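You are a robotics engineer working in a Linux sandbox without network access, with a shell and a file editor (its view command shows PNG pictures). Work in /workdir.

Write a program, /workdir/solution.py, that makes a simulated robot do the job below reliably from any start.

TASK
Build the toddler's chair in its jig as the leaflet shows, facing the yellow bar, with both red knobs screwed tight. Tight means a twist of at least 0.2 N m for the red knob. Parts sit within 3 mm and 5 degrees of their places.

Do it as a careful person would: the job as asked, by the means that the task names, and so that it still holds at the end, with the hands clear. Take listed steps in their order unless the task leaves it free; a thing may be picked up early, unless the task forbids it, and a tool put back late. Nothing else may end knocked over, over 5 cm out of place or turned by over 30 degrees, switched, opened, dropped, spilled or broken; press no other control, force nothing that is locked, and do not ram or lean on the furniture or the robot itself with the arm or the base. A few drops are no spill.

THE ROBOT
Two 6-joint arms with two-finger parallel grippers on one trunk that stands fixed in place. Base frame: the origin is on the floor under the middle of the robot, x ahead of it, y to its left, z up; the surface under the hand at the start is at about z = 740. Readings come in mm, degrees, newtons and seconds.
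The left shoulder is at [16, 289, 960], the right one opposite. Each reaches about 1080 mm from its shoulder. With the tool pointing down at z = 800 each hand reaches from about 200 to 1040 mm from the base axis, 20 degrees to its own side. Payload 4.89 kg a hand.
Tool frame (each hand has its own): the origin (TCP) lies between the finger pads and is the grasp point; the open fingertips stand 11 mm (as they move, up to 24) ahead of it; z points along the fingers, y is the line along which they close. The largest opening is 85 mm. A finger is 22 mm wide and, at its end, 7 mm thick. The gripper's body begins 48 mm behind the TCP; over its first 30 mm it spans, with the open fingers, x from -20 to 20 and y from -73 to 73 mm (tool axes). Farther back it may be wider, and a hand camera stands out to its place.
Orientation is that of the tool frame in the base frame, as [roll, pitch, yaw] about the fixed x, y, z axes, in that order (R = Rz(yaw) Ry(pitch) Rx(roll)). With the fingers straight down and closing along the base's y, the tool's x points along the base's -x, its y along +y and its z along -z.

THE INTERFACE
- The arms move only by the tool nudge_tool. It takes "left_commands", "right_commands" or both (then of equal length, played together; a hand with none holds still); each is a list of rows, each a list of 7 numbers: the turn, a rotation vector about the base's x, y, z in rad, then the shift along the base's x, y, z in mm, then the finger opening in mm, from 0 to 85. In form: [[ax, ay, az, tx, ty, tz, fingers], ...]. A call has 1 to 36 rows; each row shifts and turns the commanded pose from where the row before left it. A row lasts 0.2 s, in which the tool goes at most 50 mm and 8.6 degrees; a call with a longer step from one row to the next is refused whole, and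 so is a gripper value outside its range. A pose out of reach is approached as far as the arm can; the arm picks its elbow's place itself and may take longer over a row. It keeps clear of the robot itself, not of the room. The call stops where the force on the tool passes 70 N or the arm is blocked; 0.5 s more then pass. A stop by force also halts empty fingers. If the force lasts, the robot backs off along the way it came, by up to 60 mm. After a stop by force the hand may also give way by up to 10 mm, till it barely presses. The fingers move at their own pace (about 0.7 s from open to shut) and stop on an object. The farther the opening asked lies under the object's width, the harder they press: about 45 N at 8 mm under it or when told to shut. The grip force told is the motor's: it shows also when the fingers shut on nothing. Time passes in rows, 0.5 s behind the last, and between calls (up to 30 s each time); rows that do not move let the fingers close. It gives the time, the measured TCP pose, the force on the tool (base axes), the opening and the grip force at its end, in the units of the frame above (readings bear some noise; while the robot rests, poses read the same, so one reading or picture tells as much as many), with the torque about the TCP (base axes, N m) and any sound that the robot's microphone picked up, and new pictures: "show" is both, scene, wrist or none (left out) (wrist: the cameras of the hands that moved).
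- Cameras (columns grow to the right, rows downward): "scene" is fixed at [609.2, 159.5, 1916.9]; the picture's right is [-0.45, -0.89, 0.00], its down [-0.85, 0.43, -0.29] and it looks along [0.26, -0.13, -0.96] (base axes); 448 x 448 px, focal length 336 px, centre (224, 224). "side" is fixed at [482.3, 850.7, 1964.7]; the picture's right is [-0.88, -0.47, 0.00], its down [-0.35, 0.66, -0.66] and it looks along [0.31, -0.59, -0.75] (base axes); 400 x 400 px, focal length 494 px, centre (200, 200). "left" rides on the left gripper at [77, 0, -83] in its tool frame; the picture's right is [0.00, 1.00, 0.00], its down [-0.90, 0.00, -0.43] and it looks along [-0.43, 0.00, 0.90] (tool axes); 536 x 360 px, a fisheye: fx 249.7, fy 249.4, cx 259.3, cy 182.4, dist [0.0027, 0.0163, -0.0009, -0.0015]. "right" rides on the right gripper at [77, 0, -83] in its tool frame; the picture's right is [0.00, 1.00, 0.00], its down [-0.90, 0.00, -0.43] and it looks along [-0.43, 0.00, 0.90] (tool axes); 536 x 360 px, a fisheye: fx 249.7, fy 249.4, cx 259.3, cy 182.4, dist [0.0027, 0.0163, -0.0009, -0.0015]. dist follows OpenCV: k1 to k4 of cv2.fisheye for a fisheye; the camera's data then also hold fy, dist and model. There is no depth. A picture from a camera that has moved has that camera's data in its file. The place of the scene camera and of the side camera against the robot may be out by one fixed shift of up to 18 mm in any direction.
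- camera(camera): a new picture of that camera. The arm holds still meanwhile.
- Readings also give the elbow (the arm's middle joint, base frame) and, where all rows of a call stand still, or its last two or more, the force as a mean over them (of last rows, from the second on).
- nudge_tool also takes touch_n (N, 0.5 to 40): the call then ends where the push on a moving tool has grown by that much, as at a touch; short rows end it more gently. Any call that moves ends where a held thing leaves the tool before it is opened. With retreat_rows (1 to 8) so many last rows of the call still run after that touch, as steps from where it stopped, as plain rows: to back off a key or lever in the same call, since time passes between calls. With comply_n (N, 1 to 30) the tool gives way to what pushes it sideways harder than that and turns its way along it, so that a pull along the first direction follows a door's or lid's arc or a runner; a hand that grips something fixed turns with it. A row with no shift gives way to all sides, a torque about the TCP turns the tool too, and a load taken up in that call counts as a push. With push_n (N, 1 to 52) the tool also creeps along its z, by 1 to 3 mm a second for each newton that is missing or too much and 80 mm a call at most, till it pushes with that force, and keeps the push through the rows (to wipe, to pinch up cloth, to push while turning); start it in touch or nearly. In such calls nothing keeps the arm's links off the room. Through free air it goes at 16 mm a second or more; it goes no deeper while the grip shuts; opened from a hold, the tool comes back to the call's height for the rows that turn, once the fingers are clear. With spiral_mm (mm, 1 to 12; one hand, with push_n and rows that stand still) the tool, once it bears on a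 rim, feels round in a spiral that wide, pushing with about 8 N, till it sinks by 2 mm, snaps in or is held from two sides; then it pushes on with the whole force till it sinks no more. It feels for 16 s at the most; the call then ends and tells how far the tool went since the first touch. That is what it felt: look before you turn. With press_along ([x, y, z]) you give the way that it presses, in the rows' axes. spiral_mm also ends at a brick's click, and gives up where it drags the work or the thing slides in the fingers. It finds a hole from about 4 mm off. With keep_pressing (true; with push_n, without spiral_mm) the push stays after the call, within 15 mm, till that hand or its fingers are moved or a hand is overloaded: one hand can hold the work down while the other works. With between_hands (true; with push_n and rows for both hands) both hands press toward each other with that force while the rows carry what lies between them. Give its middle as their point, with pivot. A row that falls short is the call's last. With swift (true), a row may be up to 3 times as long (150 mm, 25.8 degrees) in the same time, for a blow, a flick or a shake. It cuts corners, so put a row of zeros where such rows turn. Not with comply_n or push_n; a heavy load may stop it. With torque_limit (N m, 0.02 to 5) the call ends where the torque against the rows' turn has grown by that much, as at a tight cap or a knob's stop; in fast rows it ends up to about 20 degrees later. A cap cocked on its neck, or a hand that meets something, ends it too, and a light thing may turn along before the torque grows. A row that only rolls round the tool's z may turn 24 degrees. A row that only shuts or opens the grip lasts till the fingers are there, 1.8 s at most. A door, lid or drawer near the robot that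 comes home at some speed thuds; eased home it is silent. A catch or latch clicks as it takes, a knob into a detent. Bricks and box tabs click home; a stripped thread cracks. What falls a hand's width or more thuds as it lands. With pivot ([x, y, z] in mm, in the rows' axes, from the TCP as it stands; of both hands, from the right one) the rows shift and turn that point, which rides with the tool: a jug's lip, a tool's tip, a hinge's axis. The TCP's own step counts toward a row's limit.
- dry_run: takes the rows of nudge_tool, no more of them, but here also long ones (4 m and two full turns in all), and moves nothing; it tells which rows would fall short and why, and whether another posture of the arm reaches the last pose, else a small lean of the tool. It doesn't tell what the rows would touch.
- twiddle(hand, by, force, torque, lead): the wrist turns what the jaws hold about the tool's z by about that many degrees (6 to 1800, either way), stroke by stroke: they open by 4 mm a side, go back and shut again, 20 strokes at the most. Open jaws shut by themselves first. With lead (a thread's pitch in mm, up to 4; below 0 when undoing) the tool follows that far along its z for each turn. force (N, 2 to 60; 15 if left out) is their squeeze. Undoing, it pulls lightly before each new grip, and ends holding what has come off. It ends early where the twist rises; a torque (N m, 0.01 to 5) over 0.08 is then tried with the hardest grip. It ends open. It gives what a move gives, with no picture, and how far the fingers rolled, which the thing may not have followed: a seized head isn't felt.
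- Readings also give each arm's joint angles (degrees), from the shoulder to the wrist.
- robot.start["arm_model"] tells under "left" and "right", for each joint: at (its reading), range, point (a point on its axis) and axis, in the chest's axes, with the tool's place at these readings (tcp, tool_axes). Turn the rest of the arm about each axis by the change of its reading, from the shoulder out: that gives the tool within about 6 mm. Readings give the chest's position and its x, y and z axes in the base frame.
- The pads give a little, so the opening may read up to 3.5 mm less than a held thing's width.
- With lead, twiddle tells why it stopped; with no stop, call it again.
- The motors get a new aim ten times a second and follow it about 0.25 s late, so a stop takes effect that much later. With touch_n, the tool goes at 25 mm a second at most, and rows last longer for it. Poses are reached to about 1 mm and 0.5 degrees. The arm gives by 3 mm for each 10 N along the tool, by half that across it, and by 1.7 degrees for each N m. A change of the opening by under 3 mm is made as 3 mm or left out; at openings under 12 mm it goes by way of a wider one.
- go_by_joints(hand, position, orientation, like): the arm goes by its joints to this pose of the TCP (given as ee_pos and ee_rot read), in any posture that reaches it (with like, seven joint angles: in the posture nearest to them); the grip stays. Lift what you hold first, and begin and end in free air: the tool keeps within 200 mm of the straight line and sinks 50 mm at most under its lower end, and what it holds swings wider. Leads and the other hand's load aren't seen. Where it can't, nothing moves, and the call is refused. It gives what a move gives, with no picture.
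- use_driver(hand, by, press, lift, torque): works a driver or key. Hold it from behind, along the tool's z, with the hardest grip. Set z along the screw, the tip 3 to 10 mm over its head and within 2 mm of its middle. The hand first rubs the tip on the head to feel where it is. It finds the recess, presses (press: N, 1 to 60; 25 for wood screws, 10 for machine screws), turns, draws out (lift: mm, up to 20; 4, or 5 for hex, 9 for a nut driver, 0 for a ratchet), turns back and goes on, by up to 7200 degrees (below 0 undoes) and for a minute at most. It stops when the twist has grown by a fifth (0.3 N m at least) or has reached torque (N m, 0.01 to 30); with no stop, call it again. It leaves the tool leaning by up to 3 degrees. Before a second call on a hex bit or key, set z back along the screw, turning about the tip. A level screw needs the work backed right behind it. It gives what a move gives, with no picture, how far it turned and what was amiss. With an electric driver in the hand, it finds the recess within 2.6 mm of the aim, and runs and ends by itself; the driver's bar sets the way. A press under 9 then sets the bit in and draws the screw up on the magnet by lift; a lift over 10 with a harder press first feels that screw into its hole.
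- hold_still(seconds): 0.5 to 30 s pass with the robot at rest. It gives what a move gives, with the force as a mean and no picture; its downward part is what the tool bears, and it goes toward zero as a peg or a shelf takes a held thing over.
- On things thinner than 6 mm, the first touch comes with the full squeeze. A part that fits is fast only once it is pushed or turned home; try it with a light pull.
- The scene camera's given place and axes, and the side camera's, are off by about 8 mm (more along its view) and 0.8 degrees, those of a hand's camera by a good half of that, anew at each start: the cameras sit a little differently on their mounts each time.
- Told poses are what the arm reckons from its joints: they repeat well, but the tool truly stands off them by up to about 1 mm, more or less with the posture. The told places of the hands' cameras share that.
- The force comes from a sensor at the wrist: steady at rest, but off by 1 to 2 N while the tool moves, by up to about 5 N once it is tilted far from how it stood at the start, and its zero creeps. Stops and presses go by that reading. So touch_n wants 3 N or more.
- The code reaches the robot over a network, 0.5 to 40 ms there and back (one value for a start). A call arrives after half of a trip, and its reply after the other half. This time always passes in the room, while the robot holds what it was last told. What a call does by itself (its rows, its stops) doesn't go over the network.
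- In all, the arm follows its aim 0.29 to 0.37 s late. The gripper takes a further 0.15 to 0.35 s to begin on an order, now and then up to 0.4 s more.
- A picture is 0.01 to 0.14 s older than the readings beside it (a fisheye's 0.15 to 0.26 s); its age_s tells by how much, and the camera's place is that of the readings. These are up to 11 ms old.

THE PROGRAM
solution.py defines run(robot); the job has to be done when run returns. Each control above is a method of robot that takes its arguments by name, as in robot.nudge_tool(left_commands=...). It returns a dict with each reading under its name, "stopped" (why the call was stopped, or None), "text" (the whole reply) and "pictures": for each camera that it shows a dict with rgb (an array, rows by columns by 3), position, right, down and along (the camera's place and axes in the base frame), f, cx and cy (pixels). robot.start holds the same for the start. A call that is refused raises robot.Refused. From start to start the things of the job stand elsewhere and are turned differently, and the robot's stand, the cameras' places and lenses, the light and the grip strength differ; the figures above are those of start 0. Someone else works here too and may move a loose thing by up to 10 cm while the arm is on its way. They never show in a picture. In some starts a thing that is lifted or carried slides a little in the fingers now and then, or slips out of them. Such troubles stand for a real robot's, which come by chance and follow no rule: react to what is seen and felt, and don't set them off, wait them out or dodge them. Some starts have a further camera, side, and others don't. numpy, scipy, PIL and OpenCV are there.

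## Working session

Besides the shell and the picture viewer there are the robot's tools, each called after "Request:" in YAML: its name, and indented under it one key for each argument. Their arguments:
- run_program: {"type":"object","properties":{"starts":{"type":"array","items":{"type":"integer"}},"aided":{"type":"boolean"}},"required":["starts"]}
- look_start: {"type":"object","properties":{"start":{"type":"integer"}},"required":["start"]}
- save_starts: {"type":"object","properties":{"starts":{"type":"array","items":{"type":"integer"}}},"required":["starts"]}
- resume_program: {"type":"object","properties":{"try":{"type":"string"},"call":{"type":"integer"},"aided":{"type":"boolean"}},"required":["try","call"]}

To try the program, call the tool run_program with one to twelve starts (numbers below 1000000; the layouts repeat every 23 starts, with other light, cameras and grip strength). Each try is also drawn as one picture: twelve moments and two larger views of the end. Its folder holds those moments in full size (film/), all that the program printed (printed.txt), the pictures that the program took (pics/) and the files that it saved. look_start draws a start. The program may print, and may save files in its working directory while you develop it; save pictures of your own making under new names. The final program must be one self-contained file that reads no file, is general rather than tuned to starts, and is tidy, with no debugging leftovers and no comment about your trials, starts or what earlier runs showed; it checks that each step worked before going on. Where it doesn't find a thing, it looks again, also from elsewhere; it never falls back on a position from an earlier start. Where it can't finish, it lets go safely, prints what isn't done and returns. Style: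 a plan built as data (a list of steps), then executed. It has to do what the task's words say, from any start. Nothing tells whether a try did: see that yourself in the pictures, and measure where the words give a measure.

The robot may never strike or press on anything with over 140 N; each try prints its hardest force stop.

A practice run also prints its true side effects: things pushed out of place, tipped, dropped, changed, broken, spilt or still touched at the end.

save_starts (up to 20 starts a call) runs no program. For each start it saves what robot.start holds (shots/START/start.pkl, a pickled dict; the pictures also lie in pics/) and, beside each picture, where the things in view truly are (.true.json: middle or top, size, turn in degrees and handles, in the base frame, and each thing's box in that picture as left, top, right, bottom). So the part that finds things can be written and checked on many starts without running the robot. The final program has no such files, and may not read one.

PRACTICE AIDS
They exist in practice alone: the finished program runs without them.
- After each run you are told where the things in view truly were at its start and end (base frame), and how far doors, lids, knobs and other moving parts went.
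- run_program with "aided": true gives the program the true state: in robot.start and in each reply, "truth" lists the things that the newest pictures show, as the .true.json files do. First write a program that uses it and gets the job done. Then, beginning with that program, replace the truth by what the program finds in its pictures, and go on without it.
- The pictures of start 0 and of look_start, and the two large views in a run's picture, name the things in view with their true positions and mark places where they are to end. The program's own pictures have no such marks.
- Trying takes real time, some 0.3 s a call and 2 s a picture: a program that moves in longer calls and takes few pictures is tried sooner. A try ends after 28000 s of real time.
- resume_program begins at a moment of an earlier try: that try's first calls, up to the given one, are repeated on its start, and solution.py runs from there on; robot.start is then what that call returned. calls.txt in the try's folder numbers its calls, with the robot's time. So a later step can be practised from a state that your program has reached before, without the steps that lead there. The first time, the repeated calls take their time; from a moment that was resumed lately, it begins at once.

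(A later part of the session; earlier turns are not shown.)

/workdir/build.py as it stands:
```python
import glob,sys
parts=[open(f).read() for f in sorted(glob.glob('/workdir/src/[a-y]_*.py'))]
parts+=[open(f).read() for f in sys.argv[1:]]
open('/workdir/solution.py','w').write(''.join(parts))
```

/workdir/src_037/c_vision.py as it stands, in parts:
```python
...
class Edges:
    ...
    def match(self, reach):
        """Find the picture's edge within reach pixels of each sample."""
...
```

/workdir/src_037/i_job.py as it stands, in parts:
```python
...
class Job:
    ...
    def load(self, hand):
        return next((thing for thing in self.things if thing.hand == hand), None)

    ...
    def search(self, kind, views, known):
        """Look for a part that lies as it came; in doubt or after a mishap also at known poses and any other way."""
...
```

```bash
cd /workdir && awk '/STEP tighten/{n++} n==2' runs/037_start214/log.txt | sed -n '1,400p' | tail -75 | head -62 | cut -c1-190
```

```text
    #918 1787s r 13  [ 901.6  -54.2 1105.4] rpy[-179.9   53.  -104.7] dev [ 0.5 -0.6 -0. ] [-0.02 -0.06  0.2 ] F [0.2, -1.8, -0.2] T [0.23, 0.0, 0.02] g 38.8  
    #919 1788s r 1  [ 900.6  -53.7 1105.7] rpy[ 180.    53.  -104.7] dev [-0.5 -0.1  0.3] [-0.    0.    0.28] F [0.4, -0.4, 0.8] T [0.09, 0.14, 0.09] g 26.5  
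    #920 1790s r 3  [ 899.1  -53.2 1105.6] rpy[-179.7   53.  -119.5] dev [ 0.1 -0.5  0.2] [-0.09 -0.16  0.24] F [0.1, -1.1, 0.5] T [0.13, 0.01, 0.2] g 26.9  
    #921 1791s r 3  [ 897.3  -51.5 1105.7] rpy[-179.7   53.2 -134.7] dev [ 0.  -0.1  0.3] [ 0.01 -0.27  0.04] F [0.0, -1.1, -0.2] T [0.25, -0.11, 0.15] g 25.8  
    #922 1792s r 3  [ 895.8  -49.7 1105.8] rpy[-179.9   53.3 -149.5] dev [-0.1 -0.1  0.4] [ 0.1  -0.29  0.4 ] F [-0.8, -2.3, 1.4] T [0.25, 0.03, 0.33] g 26.5  
    #923 1793s r 3  [ 894.9  -47.9 1106.2] rpy[ 179.8   53.3 -164.7] dev [-0.2 -0.4  0.8] [ 0.19 -0.26  0.44] F [-0.4, -2.7, 0.9] T [0.2, -0.05, 0.35] g 26.9  
    #924 1795s r 3  [ 895.4  -45.6 1105.8] rpy[-179.8   53.2 -179.6] dev [ 0.6 -0.3  0.4] [-0.12 -0.2   0.22] F [-2.1, -2.9, 1.2] T [0.16, -0.15, 0.27] g 26.5  
    #925 1796s r 3  [ 895.6  -44.  1105.8] rpy[180.   53.2 165.8] dev [ 0.5 -0.9  0.4] [-0.05 -0.19  0.78] F [-1.0, -4.2, 1.6] T [0.23, -0.02, 0.45] g 25.5  
    #926 1797s r 3  [ 896.4  -42.3 1105.5] rpy[179.8  53.1 150.3] dev [ 0.5 -1.2  0.1] [ 0.05 -0.15  0.44] F [-0.6, -4.3, 2.2] T [0.28, 0.06, 0.41] g 26.9  
  TWIST 0.409
    #931 1802s r 1  [ 896.3  -41.3 1105.6] rpy[-179.8   53.2  150.1] dev [ 0.4 -0.2  0.2] [-0.2  -0.11 -0.08] F [-1.4, -1.8, 1.0] T [0.26, -0.01, 0.21] g 39.4  
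  TWIST 0.222
    #936 1810s r 15  [ 901.1  -53.5 1104.7] rpy[-179.9   52.9 -104.7] dev [ 0.   0.1 -0.7] [-0.11 -0.03  0.2 ] F [0.1, -1.7, 0.5] T [0.16, 0.04, 0.01] g 39.4  
    #937 1811s r 1  [ 901.   -53.4 1104.9] rpy[ 180.    52.9 -104.7] dev [-0.1  0.2 -0.5] [-0.1   0.03  0.28] F [0.0, -1.2, 0.2] T [0.18, 0.07, 0.05] g 25.8  
    #938 1812s r 3  [ 898.2  -52.8 1105. ] rpy[ 179.7   52.9 -119.8] dev [-0.8 -0.1 -0.4] [0.   0.21 0.42] F [0.0, -1.8, 1.1] T [0.14, 0.05, 0.24] g 26.9  
    #939 1814s r 3  [ 897.   -50.8 1105.2] rpy[ 179.7   53.1 -135. ] dev [-0.3  0.6 -0.2] [0.2  0.06 0.22] F [0.5, -1.2, 0.5] T [0.22, -0.04, 0.16] g 25.8  
    #940 1815s r 3  [ 895.9  -49.5 1105.6] rpy[ 179.8   52.8 -149.7] dev [-0.   0.1  0.2] [0.   0.23 0.44] F [-0.5, -2.4, 0.5] T [0.24, 0.04, 0.36] g 26.5  
    #941 1816s r 3  [ 895.   -48.  1105.6] rpy[ 179.8   53.1 -164.9] dev [-0.1 -0.5  0.2] [ 0.14 -0.07  0.24] F [0.0, -2.7, 1.1] T [0.21, 0.06, 0.38] g 26.9  
    #942 1817s r 3  [ 894.7  -45.8 1105.4] rpy[ 179.8   53.1 -179.6] dev [-0.1 -0.5 -0. ] [ 0.12 -0.1   0.54] F [-0.2, -3.4, 0.5] T [0.22, -0.11, 0.35] g 26.5  
    #943 1818s r 3  [ 894.9  -43.9 1105.6] rpy[-179.9   53.   165.8] dev [-0.2 -0.8  0.2] [-0.06  0.02  0.7 ] F [-0.7, -4.3, 1.9] T [0.27, -0.02, 0.5] g 25.8  
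    #944 1820s r 3  [ 896.2  -41.7 1105.5] rpy[179.9  52.8 150.5] dev [ 0.3 -0.6  0.1] [0.15 0.14 0.56] F [-0.7, -4.8, 1.4] T [0.23, -0.07, 0.42] g 26.9  
  TWIST 0.413
    #949 1825s r 1  [ 895.4  -41.2 1105.4] rpy[179.8  52.9 149.8] dev [-0.5 -0.1 -0. ] [ 0.15  0.03 -0.06] F [-1.3, -2.3, 1.0] T [0.29, -0.02, 0.27] g 39.4  
  TWIST 0.300
    #954 1832s r 15  [ 901.4  -53.8 1104.9] rpy[-180.    53.2 -105. ] dev [ 0.3 -0.2 -0.5] [ 0.19 -0.05 -0.02] F [0.6, -1.3, 0.3] T [0.15, 0.07, 0.04] g 39.4  
    #955 1834s r 1  [ 901.4  -53.6 1105. ] rpy[ 179.9   53.3 -104.5] dev [ 0.3 -0.  -0.4] [ 0.31 -0.02  0.56] F [-0.2, -0.8, 0.2] T [0.14, 0.08, 0.03] g 25.8  
    #956 1835s r 3  [ 898.9  -52.9 1105.3] rpy[ 179.9   52.9 -119.4] dev [-0.1 -0.2 -0.1] [-0.06  0.1   0.66] F [-0.1, -2.2, -0.2] T [0.24, 0.02, 0.27] g 26.9  
    #957 1836s r 3  [ 897.9  -51.  1105.3] rpy[ 180.    53.1 -134.7] dev [ 0.6  0.4 -0.1] [ 0.07 -0.07  0.28] F [-0.5, -1.3, 0.0] T [0.24, -0.11, 0.12] g 25.8  
    #958 1837s r 3  [ 896.4  -49.5 1105.4] rpy[ 179.9   53.1 -149.1] dev [ 0.5  0.1 -0. ] [ 0.1  -0.06  0.96] F [-0.1, -2.0, 0.5] T [0.26, 0.07, 0.39] g 26.5  
  TWIST 0.333
    #963 1843s r 1  [ 896.3  -49.3 1105.4] rpy[ 179.9   53.1 -149.7] dev [ 0.4  0.3 -0. ] [ 0.1  -0.06  0.36] F [-0.6, -1.9, 0.2] T [0.22, -0.04, 0.1] g 38.8  
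  TWIST 0.128
    #968 1849s r 7  [ 901.   -53.7 1104.8] rpy[-179.5   53.1 -104.8] dev [-0.1 -0.1 -0.6] [ 0.02 -0.32 -0.22] F [-0.4, -1.0, -0.3] T [0.18, -0.03, -0.05] g 38.8  
    #969 1850s r 1  [ 900.8  -53.6 1105. ] rpy[-179.7   53.1 -104.9] dev [-0.3 -0.  -0.4] [ 0.05 -0.2  -0.16] F [-1.2, -0.1, -0.1] T [0.24, -0.01, -0.07] g 25.8  
    #970 1851s r 3  [ 899.   -53.6 1104.9] rpy[-179.6   52.7 -119.5] dev [-0.  -0.9 -0.5] [-0.38 -0.06  0.16] F [-1.1, -1.2, 0.3] T [0.2, -0.01, 0.15] g 26.9  
    #971 1852s r 3  [ 897.   -51.1 1105. ] rpy[-179.6   52.9 -134.7] dev [-0.3  0.3 -0.4] [-0.24 -0.1  -0.04] F [0.2, -1.0, 0.0] T [0.23, -0.08, 0.11] g 25.8  
    #972 1854s r 3  [ 895.8  -50.  1105.5] rpy[-179.9   53.  -149.7] dev [-0.1 -0.4  0.1] [-0.05 -0.03  0.2 ] F [-0.6, -2.7, 1.1] T [0.27, 0.08, 0.42] g 26.5  
  TWIST 0.376
    #977 1859s r 1  [ 895.9  -49.9 1105.5] rpy[-179.9   53.  -149.8] dev [-0.  -0.3  0.1] [-0.05 -0.03  0.1 ] F [-0.2, -2.7, 1.0] T [0.24, 0.08, 0.18] g 38.8  
  TWIST 0.196
    #982 1865s r 7  [ 901.3  -53.1 1104.4] rpy[ 180.    52.9 -105. ] dev [ 0.2  0.5 -1. ] [-0.1   0.03 -0.02] F [0.4, -1.1, -0.5] T [0.23, 0.03, 0.03] g 38.8  
    #983 1866s r 1  [ 901.   -52.9 1104.7] rpy[ 179.8   52.9 -105. ] dev [-0.1  0.7 -0.7] [-0.07  0.14  0.14] F [-0.7, -0.6, -0.1] T [0.28, 0.01, -0.01] g 25.8  
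    #984 1867s r 3  [ 898.7  -52.5 1105.1] rpy[-180.    52.8 -119.8] dev [-0.3  0.2 -0.3] [-0.17  0.1   0.18] F [-0.5, -1.9, 0.3] T [0.17, 0.03, 0.2] g 26.9  
    #985 1868s r 3  [ 897.5  -50.6 1104.9] rpy[-180.   53. -135.] dev [ 0.2  0.8 -0.5] [-0.   -0.   -0.02] F [0.3, -1.8, 0.5] T [0.24, 0.0, 0.21] g 25.8  
    #986 1870s r 3  [ 896.1  -49.4 1105.5] rpy[ 179.9   53.  -149.8] dev [0.2 0.2 0.1] [0.05 0.03 0.26] F [-0.2, -3.1, 0.3] T [0.31, -0.01, 0.44] g 26.5  
  TWIST 0.393
    #991 1875s r 1  [ 896.1  -49.2 1105.5] rpy[ 179.9   53.  -150.4] dev [0.2 0.4 0.1] [ 0.05  0.03 -0.34] F [-0.4, -2.6, 0.6] T [0.25, 0.01, 0.18] g 38.8  
  TWIST 0.153
    #996 1881s r 6  [ 854.   -73.3 1141.1] rpy[ 179.9   53.1 -150.4] dev [-0.6 -0.1 -0.5] [ 0.05 -0.09  0.  ] F [-0.5, -1.7, 0.3] T [0.21, -0.02, 0.07] g 38.8  
STEP check the chair call 996 real 2237 cpu 127 cams ['[ 2.7 -7.  -1.3] rpy[-0.5  0.1 -0.5]', '[ 4.9 -2.   3.5] rpy[ 0.   0.5 -0.5]']
    #997 1885s r 19  [ 560.  -479.9 1119.9] rpy[ 179.8   10.  -179.9] dev [ 0.   0.1 -0.1] [0.2  0.   0.13] F [0.2, 0.0, -0.6] T [0.03, 0.05, -0.02] g 38.8  
    #998 1887s r 1  [ 560.2 -479.7 1119.8] rpy[-179.8    9.8 -179.8] dev [ 0.2  0.2 -0.1] [-0.39  0.2   0.03] F [-0.2, -0.6, -0.5] T [0.12, 0.01, -0.01] g 85.3  
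    #999 1889s l 7  [ 685.1  445.6 1107.2] rpy[179.9   4.8 179.9] dev [-0.7  0.6 -0. ] [ 0.1   0.2  -0.09] F [-0.4, 1.0, 1.1] T [-0.14, -0.02, -0.01] g 85.3  
    look1000 ('left',)
    #1001 1892s l 15  [ 916.3  361.2 1071.5] rpy[179.8  25.  114.9] dev [-0.1  0.   0.3] [ 0.08 -0.16 -0.02] F [-0.6, 0.8, -1.1] T [-0.18, -0.05, 0.0] g 85.3  
    look1002 ('left',)
    #1003 1895s l 11  [ 818.2  140.8 1117.2] rpy[-179.7   10.   140. ] dev [ 0.3 -0.1 -0.3] [-0.23  0.19 -0.05] F [0.2, 1.3, 0.3] T [-0.18, 0.07, -0.04] g 85.3  
    look1004 ('left',)
    #1005 1898s l 9  [ 651.8   65.2 1066.5] rpy[-180.    25.   164.9] dev [-0.1 -0.2 -0.4] [-0.   0.  -0.1] F [0.7, 0.7, -1.3] T [-0.08, 0.05, -0.06] g 85.3  
    look1006 ('left',)
    #1007 1901s l 12  [ 753.    48.8 1065.7] rpy[ 179.8   20.3 -144.9] dev [-0.1 -0.   0.5] [ 0.33 -0.14  0.17] F [-0.4, -0.8, 0.7] T [0.1, -0.02, 0.01] g 85.3  
    look1008 ('left',)
```

```bash
cd /workdir && cat > t/kn2.py <<'E'
import re,glob,sys,pickle,numpy as np
rows=[]
for d in sorted(sum((glob.glob(p) for p in sys.argv[1:]),[])):
    L=open(d+'/log.txt').read().split('\n'); ks=[]; first=None
    for l in L:
        if l.startswith('STEP tighten'): ks.append([[],None]); first=first or int(l.split()[5])
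        if l.startswith('STEP check'): break
        if 'TWIST' in l and ks: ks[-1][0].append(float(l.split()[1]))
        m=re.match(r'\s+#\d+ \d+s (\w) \d+ .*?\[\s*([-\d.]+)\s+([-\d.]+)\s+([-\d.]+)\s*\] rpy',l)
        if m and ks and ks[-1][0]: ks[-1][1]=ks[-1][1] or (m.group(1),float(m.group(3)))
    if not first: continue
    S,T={},{}
    for f in sorted(glob.glob(d+'/look*.pkl')):
        if int(f[-8:-4])<first-30: continue
        for t in pickle.load(open(f,'rb'))['reply'].get('truth',[]):
            if t['name']=='red knob' and t['centre'][2]==1098: S[t['centre'][1]]=t['yaw']
            if t['name']=='red knob' and t['centre'][2]==1092: T[t['centre'][1]]=t['yaw']
    for tw,at in ks:
        if at and T and S:
            a,b=(min(X,key=lambda y:abs(y-at[1])) for X in (S,T)); df=np.array(tw[0::2])-np.array(tw[1::2])
            if abs(a-b)<20: rows.append(((S[a]-T[b]+180)%360-180,df.max(),df[-1],len(df),d[5:],at[0]))
for r in sorted(rows): print('%4.0f max %.2f last %.2f n %2d %s %s'%r)
E
./py t/kn2.py 'runs/037_*' 'runs/03[01]_*'
```

```text
  20 max 0.27 last 0.27 n  5 037_start220 r
  26 max 0.23 last 0.23 n 10 037_start216 r
  26 max 0.35 last 0.35 n  4 031_start68 l
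  28 max 0.26 last 0.26 n  9 037_start220 l
  29 max 0.24 last 0.24 n 13 031_start66 r
  29 max 0.25 last 0.25 n  9 031_start66 l
  29 max 0.25 last 0.25 n  7 031_start61 l
  30 max 0.30 last 0.30 n  5 037_start221 l
  31 max 0.28 last 0.28 n  9 037_start214 l
  31 max 0.28 last 0.28 n  5 031_start68 l
  32 max 0.24 last 0.24 n 12 031_start67 l
  32 max 0.24 last 0.24 n 15 037_start214 r
  32 max 0.26 last 0.26 n  7 037_start219 r
  32 max 0.27 last 0.27 n  7 037_start217 l
  32 max 0.28 last 0.28 n  8 031_start67 r
  32 max 0.29 last 0.29 n  5 037_start205 r
  32 max 0.29 last 0.29 n  4 037_start218 l
  32 max 0.29 last 0.29 n  5 037_start205 l
  32 max 0.30 last 0.30 n  5 037_start213 l
  33 max 0.25 last 0.25 n 11 037_start216 l
  33 max 0.25 last 0.25 n 10 037_start219 l
  33 max 0.27 last 0.27 n  9 031_start65 l
  33 max 0.28 last 0.28 n  5 037_start218 r
  34 max 0.27 last 0.27 n  6 037_start221 r
  34 max 0.27 last 0.26 n  9 037_start213 l
  35 max 0.27 last 0.27 n  7 031_start55 l
  35 max 0.28 last 0.28 n  5 031_start61 r
  35 max 0.28 last 0.28 n  5 037_start215 l
  35 max 0.33 last 0.33 n  5 037_start215 r
  36 max 0.25 last 0.23 n 14 031_start65 l
  36 max 0.28 last 0.28 n  5 037_start212 r
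  36 max 0.32 last 0.32 n  5 037_start222 l
  37 max 0.26 last 0.26 n  6 031_start55 r
  37 max 0.29 last 0.29 n  5 037_start212 l
  39 max 0.30 last 0.30 n  7 037_start222 r
  40 max 0.27 last 0.27 n  7 037_start217 r
```

```bash
cd /workdir && for s in 212 217 219 220 222; do echo "== $s"; grep -E "MISHAP|^  take|  search|INSPECTED|put_away|CRASH|route" runs/037_start$s/log.txt | awk '/MISHAP/{print prev; print; n=4; next} n>0{print; n--} {prev=$0}' | cut -c1-200; done; python - <<'E'
import re,glob
rows=[]
for f in glob.glob('/workdir/runs/037_*/log.txt'):
    for l in open(f):
        m=re.search(r' F \[(.*?)\]',l)
        if m: rows.append((sum(float(x)**2 for x in m.group(1).split(','))**.5,f[18:26],l[:170]))
for r in sorted(rows)[::-1][:8]: print('%.0f'%r[0],r[1],r[2].strip())
E
```

```text
== 212
  take rail left plain score 5.3 [918.1 180.3 740. ] rpy[  0.    0.  170.7]  way [-0.  0.  1.] goal [826. 566. 740.] rpy[  0.   0. 150.]
MISHAP the part slipped out of the fingers
  search rail [919.3 181.1 740. ] rpy[  0.    0.  169.6] true [920.0, 181.0, 757.0] tilt 0 err [-1.  0.  0.] lean 0
  INSPECTED rail True [919.2 181.4 741.4] rpy[  0.1   0.1 169.5] true [920.0, 181.0, 757.0] tilt 0 err [-1.  0.  1.] lean 0
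  take rail left plain score 5.2 [919.2 181.4 741.4] rpy[  0.1   0.1 169.5]  way [-0.26  0.05  0.97] goal [826. 566. 740.] rpy[  0.   0. 150.]
  take leg left plain score 6.9 [ 843.9 -118.7  748. ] rpy[0. 0. 0.]  way [-0.56  0.32  0.77] goal [869.1 134.7 746. ] rpy[0. 0. 0.]
== 217
  take rail left plain score 4.3 [944.7 341.6 740. ] rpy[ 0.   0.  82.6]  way [0.03 0.26 0.97] goal [969. 241. 740.] rpy[ 0.  0. 90.]
MISHAP the rail is not where it was
  take rail left plain score 2.9 [953.2 262.1 740. ] rpy[ 0.  0. 83.]  way [0.06 0.5  0.87] goal [969. 136. 740.] rpy[ 0.  0. 90.]
  take leg left plain score 6.9 [ 844.  -167.4  748. ] rpy[0.  0.  0.1]  way [-0.56  0.32  0.77] goal [869.6  85.8 746. ] rpy[-0.  0. -0.]
  take leg right plain score 6.9 [ 843.9 -365.8  748. ] rpy[0.  0.  0.1]  way [-0.62 -0.17  0.77] goal [869.5 -84.2 746. ] rpy[-0.  0. -0.]
  take leg right plain score 6.8 [ 844.1 -299.7  748. ] rpy[0.  0.  0.1]  way [-0.56 -0.32  0.77] goal [729.6  85.8 746. ] rpy[ 0.  0. -0.]
== 219
  take side left plain score 5.2 [ 650.4 -194.7  740. ] rpy[  0.    0.  100.5]  way [-0.  0.  1.] goal [800.1 135.8 796. ] rpy[  0.   0. 180.]
MISHAP the side is not where it was
  search side [ 743.7 -189.   740. ] rpy[ 0.   0.  98.5] true [744.0, -190.0, 748.0] tilt 0 err [-0.  1.  0.] lean 0
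  INSPECTED side True [ 743.9 -190.2  740.3] rpy[ 0.   0.  98.5] true [744.0, -190.0, 748.0] tilt 0 err [-0. -0.  0.] lean 0
  take side left plain score 4.5 [ 743.9 -190.2  740.3] rpy[ 0.   0.  98.5]  way [0. 0. 1.] goal [800.1 135.8 796. ] rpy[  0.   0. 180.]
  take post right plain score 5.3 [ 916.9 -116.9  747. ] rpy[ 0.   0.  -2.5]  way [-0.97  0.04  0.26] goal [ 636.2 -115.6  751. ] rpy[60. 90.  0.]
  take post right plain score 4.1 [ 636.7 -114.5  751. ] rpy[60. 90.  0.]  way [ 0.32 -0.56  0.77] goal [901.  -45.3 881. ] rpy[ 0.  0. -0.]
MISHAP the part slipped out of the fingers
  search post [ 654.8 -132.2  749.8] rpy[-21.1 -83.5 174.3] true [748.0, -181.0, 760.0] tilt 84 err [0. 1. 1.] lean 83
  INSPECTED post True [ 655.1 -133.4  748.8] rpy[ 19.6 -83.6 133.4] true [748.0, -181.0, 760.0] tilt 84 err [ 1.  0. -0.] lean 84
  take post right plain score 5.2 [ 655.1 -133.4  748.8] rpy[ 19.6 -83.6 133.4]  way [ 0.38 -0.16  0.91] goal [901.  -45.3 881. ] rpy[  0.   0. 180.]
  take rail left plain score 3.8 [629.4  72.9 740. ] rpy[ 0.   0.  89.9]  way [0.   0.82 0.57] goal [ 901.1   50.7 1046. ] rpy[ 0.  0. 90.]
== 220
  take side left plain score 5.3 [ 626.6 -139.7  740. ] rpy[  0.   0. 113.]  way [-0.  0.  1.] goal [798.9 134.7 796. ] rpy[  0.   0. 180.]
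MISHAP the side is not where it was
  search side [ 640.6 -196.8  740. ] rpy[  0.   0. 113.] true [641.0, -196.0, 748.0] tilt 0 err [-0. -1.  0.] lean 0
  INSPECTED side True [ 640.6 -196.2  740.3] rpy[  0.1   0.  113. ] true [641.0, -196.0, 748.0] tilt 0 err [-0. -0.  0.] lean 0
  take side left plain score 5.2 [ 640.6 -196.2  740.3] rpy[  0.1   0.  113. ]  way [0. 0. 1.] goal [798.9 134.7 796. ] rpy[  0.   0. 180.]
  take side right plain score 5.3 [ 695.4 -306.9  740. ] rpy[ 0.   0.  19.7]  way [0. 0. 1.] goal [798.9 -35.3 796. ] rpy[ 0.  0. -0.]
  take side right plain score 5.3 [ 695.4 -306.9  740. ] rpy[ 0.   0.  19.7]  way [0. 0. 1.] goal [798.9 -35.3 796. ] rpy[ 0.  0. -0.]
MISHAP the part slipped out of the fingers
  search side [ 694.7 -305.1  740. ] rpy[ 0.   0.  20.3] true [695.0, -305.0, 748.0] tilt 0 err [-0. -0.  0.] lean 0
  INSPECTED side True [ 694.9 -305.1  740.4] rpy[-0.   0.  20.4] true [695.0, -305.0, 748.0] tilt 0 err [-0. -0.  0.] lean 0
  take side right plain score 5.2 [ 694.9 -305.1  740.4] rpy[-0.   0.  20.4]  way [0. 0. 1.] goal [798.9 -35.3 796. ] rpy[ 0.  0. -0.]
  take cross left plain score 4.3 [1005.4  450.9  740. ] rpy[ 0.   0.  71.1]  way [-0.16 -0.47  0.87] goal [798.9  49.7 796. ] rpy[ 0.  0. 90.]
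  take rail left plain score 3.7 [845.5 560.3 740. ] rpy[  0.    0.  150.3]  way [-0.71  0.41  0.57] goal [ 899.9   49.7 1046. ] rpy[ 0.  0. 90.]
MISHAP the part slipped out of the fingers
  search rail [781.5 564.2 740. ] rpy[  0.   0. 142.] true [782.0, 564.0, 757.0] tilt 0 err [-1.  0.  0.] lean 0
  INSPECTED rail True [781.  563.  740.1] rpy[  0.   -0.1 141.9] true [782.0, 564.0, 757.0] tilt 0 err [-1. -1.  0.] lean 0
  take rail left plain score 3.3 [781.  563.  740.1] rpy[  0.   -0.1 141.9]  way [-0.64  0.51  0.57] goal [ 899.9   49.7 1046. ] rpy[ 0.  0. 90.]
  take knob right plain score 6.1 [ 852.2 -369.1  762. ] rpy[ 0.  0. -0.]  way [-0.77 -0.21  0.6 ] goal [ 899.9  145.7 1086. ] rpy[ 0.  0. 15.]
== 222
  take seat left scoop score 5.9 [789.  290.2 762. ] rpy[ 0.  0. -0.]  way [-0.9   0.    0.44] goal [808.8  -0.3 889. ] rpy[ 0.   1.5 -0. ]
MISHAP the seat is not where it was
  search seat [732.7 266.4 762. ] rpy[0.  0.  9.4] true [734.0, 268.0, 770.0] tilt 0 err [-1. -2.  0.] lean 0
  INSPECTED seat True [733.  266.5 762.3] rpy[-0.1  0.1  9.3] true [734.0, 268.0, 770.0] tilt 0 err [-1. -1.  0.] lean 0
  take rail right rough score -1.4 [1056.9  -74.7  740. ] rpy[ 0.   0.  70.6]  way [0. 0. 1.] goal [ 706. -290.  740.] rpy[ 0.  0. 60.]
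  take seat left scoop score 5.9 [733.  266.5 762.3] rpy[-0.1  0.1  9.3]  way [-0.89 -0.14  0.44] goal [808.8  -0.3 889. ] rpy[ 0.   1.5 -0. ]
13 start221 #33 98s r 15 {'push_n': 12, 'press_along': [0, 0, -1]} [1021.9 -254.4  782.8] rpy[-179.8   30.1 -119.4] dev [ 1.2  2.  -0.1] [-0.09 -0.15  0.6 ] F [-1.3, 5.2, 12.2] T
13 start222 #248 586s r 1  [1033.   -93.2  783.1] rpy[142.7 -16.1  70.9] dev [-0.6  1.2  8.5] [-0.35 -0.5   0.33] F [-4.1, -2.2, 11.8] T [0.0, -0.36, 0.2] g 24.0
11 start219 #34 97s l 1  [1046.7   98.5  781.4] rpy[-144.4    0.2 -104.6] dev [ 0.1 -0.6  8.7] [ 0.04 -0.63 -0.06] F [-1.7, -0.1, 11.2] T [-0.01, -0.04, -0.05] g 28.8
10 start218 #229 560s l 5  [659.7 289.2 829.8] rpy[104.1   0.   90. ] dev [ 0.  -0.2  0.3] [-0.   -0.2   0.01] F [-5.4, -0.2, -8.1] T [-0.04, 0.2, 0.04] g 16.0
10 start215 #234 585s l 25  [650.6 338.9 999.9] rpy[91.2  0.2 90.1] dev [ 0.6 -0.2 -0.1] [-0.2   0.4   0.17] F [1.7, -2.9, -8.9] T [0.01, 0.02, 0.5] g 16.1
9 start218 #241 593s l 3  [716.   -0.4 918.8] rpy[90.9  0.2 89.9] dev [0.5 0.3 0.3] [-0.16  0.09 -0.04] F [-6.6, 0.6, -6.6] T [-0.08, 0.5, -0.04] g 16.0
9 start218 #236 580s l 25  [649.7 289.  999.7] rpy[90.6  0.  90.3] dev [-0.3 -0.4 -0.3] [ 0.   -0.2   0.32] F [-5.8, 0.6, -7.1] T [-0.08, 0.41, -0.04] g 16.0
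9 start215 #241 602s l 13 {'touch_n': 5} [717.2  48.9 899.6] rpy[90.5  0.3 90.5] dev [0.3 0.  1. ] [-0.21 -0.21 -0.21] F [1.2, -3.0, -8.6] T [-0.01, 0.06, 0.55] g 16.1
```

```bash
cd /workdir && python build.py && python lint.py 120 | grep -v "unused local" | head; cp solution.py solution_038.txt; wc -l solution.py
```

```text
2305 solution.py
```

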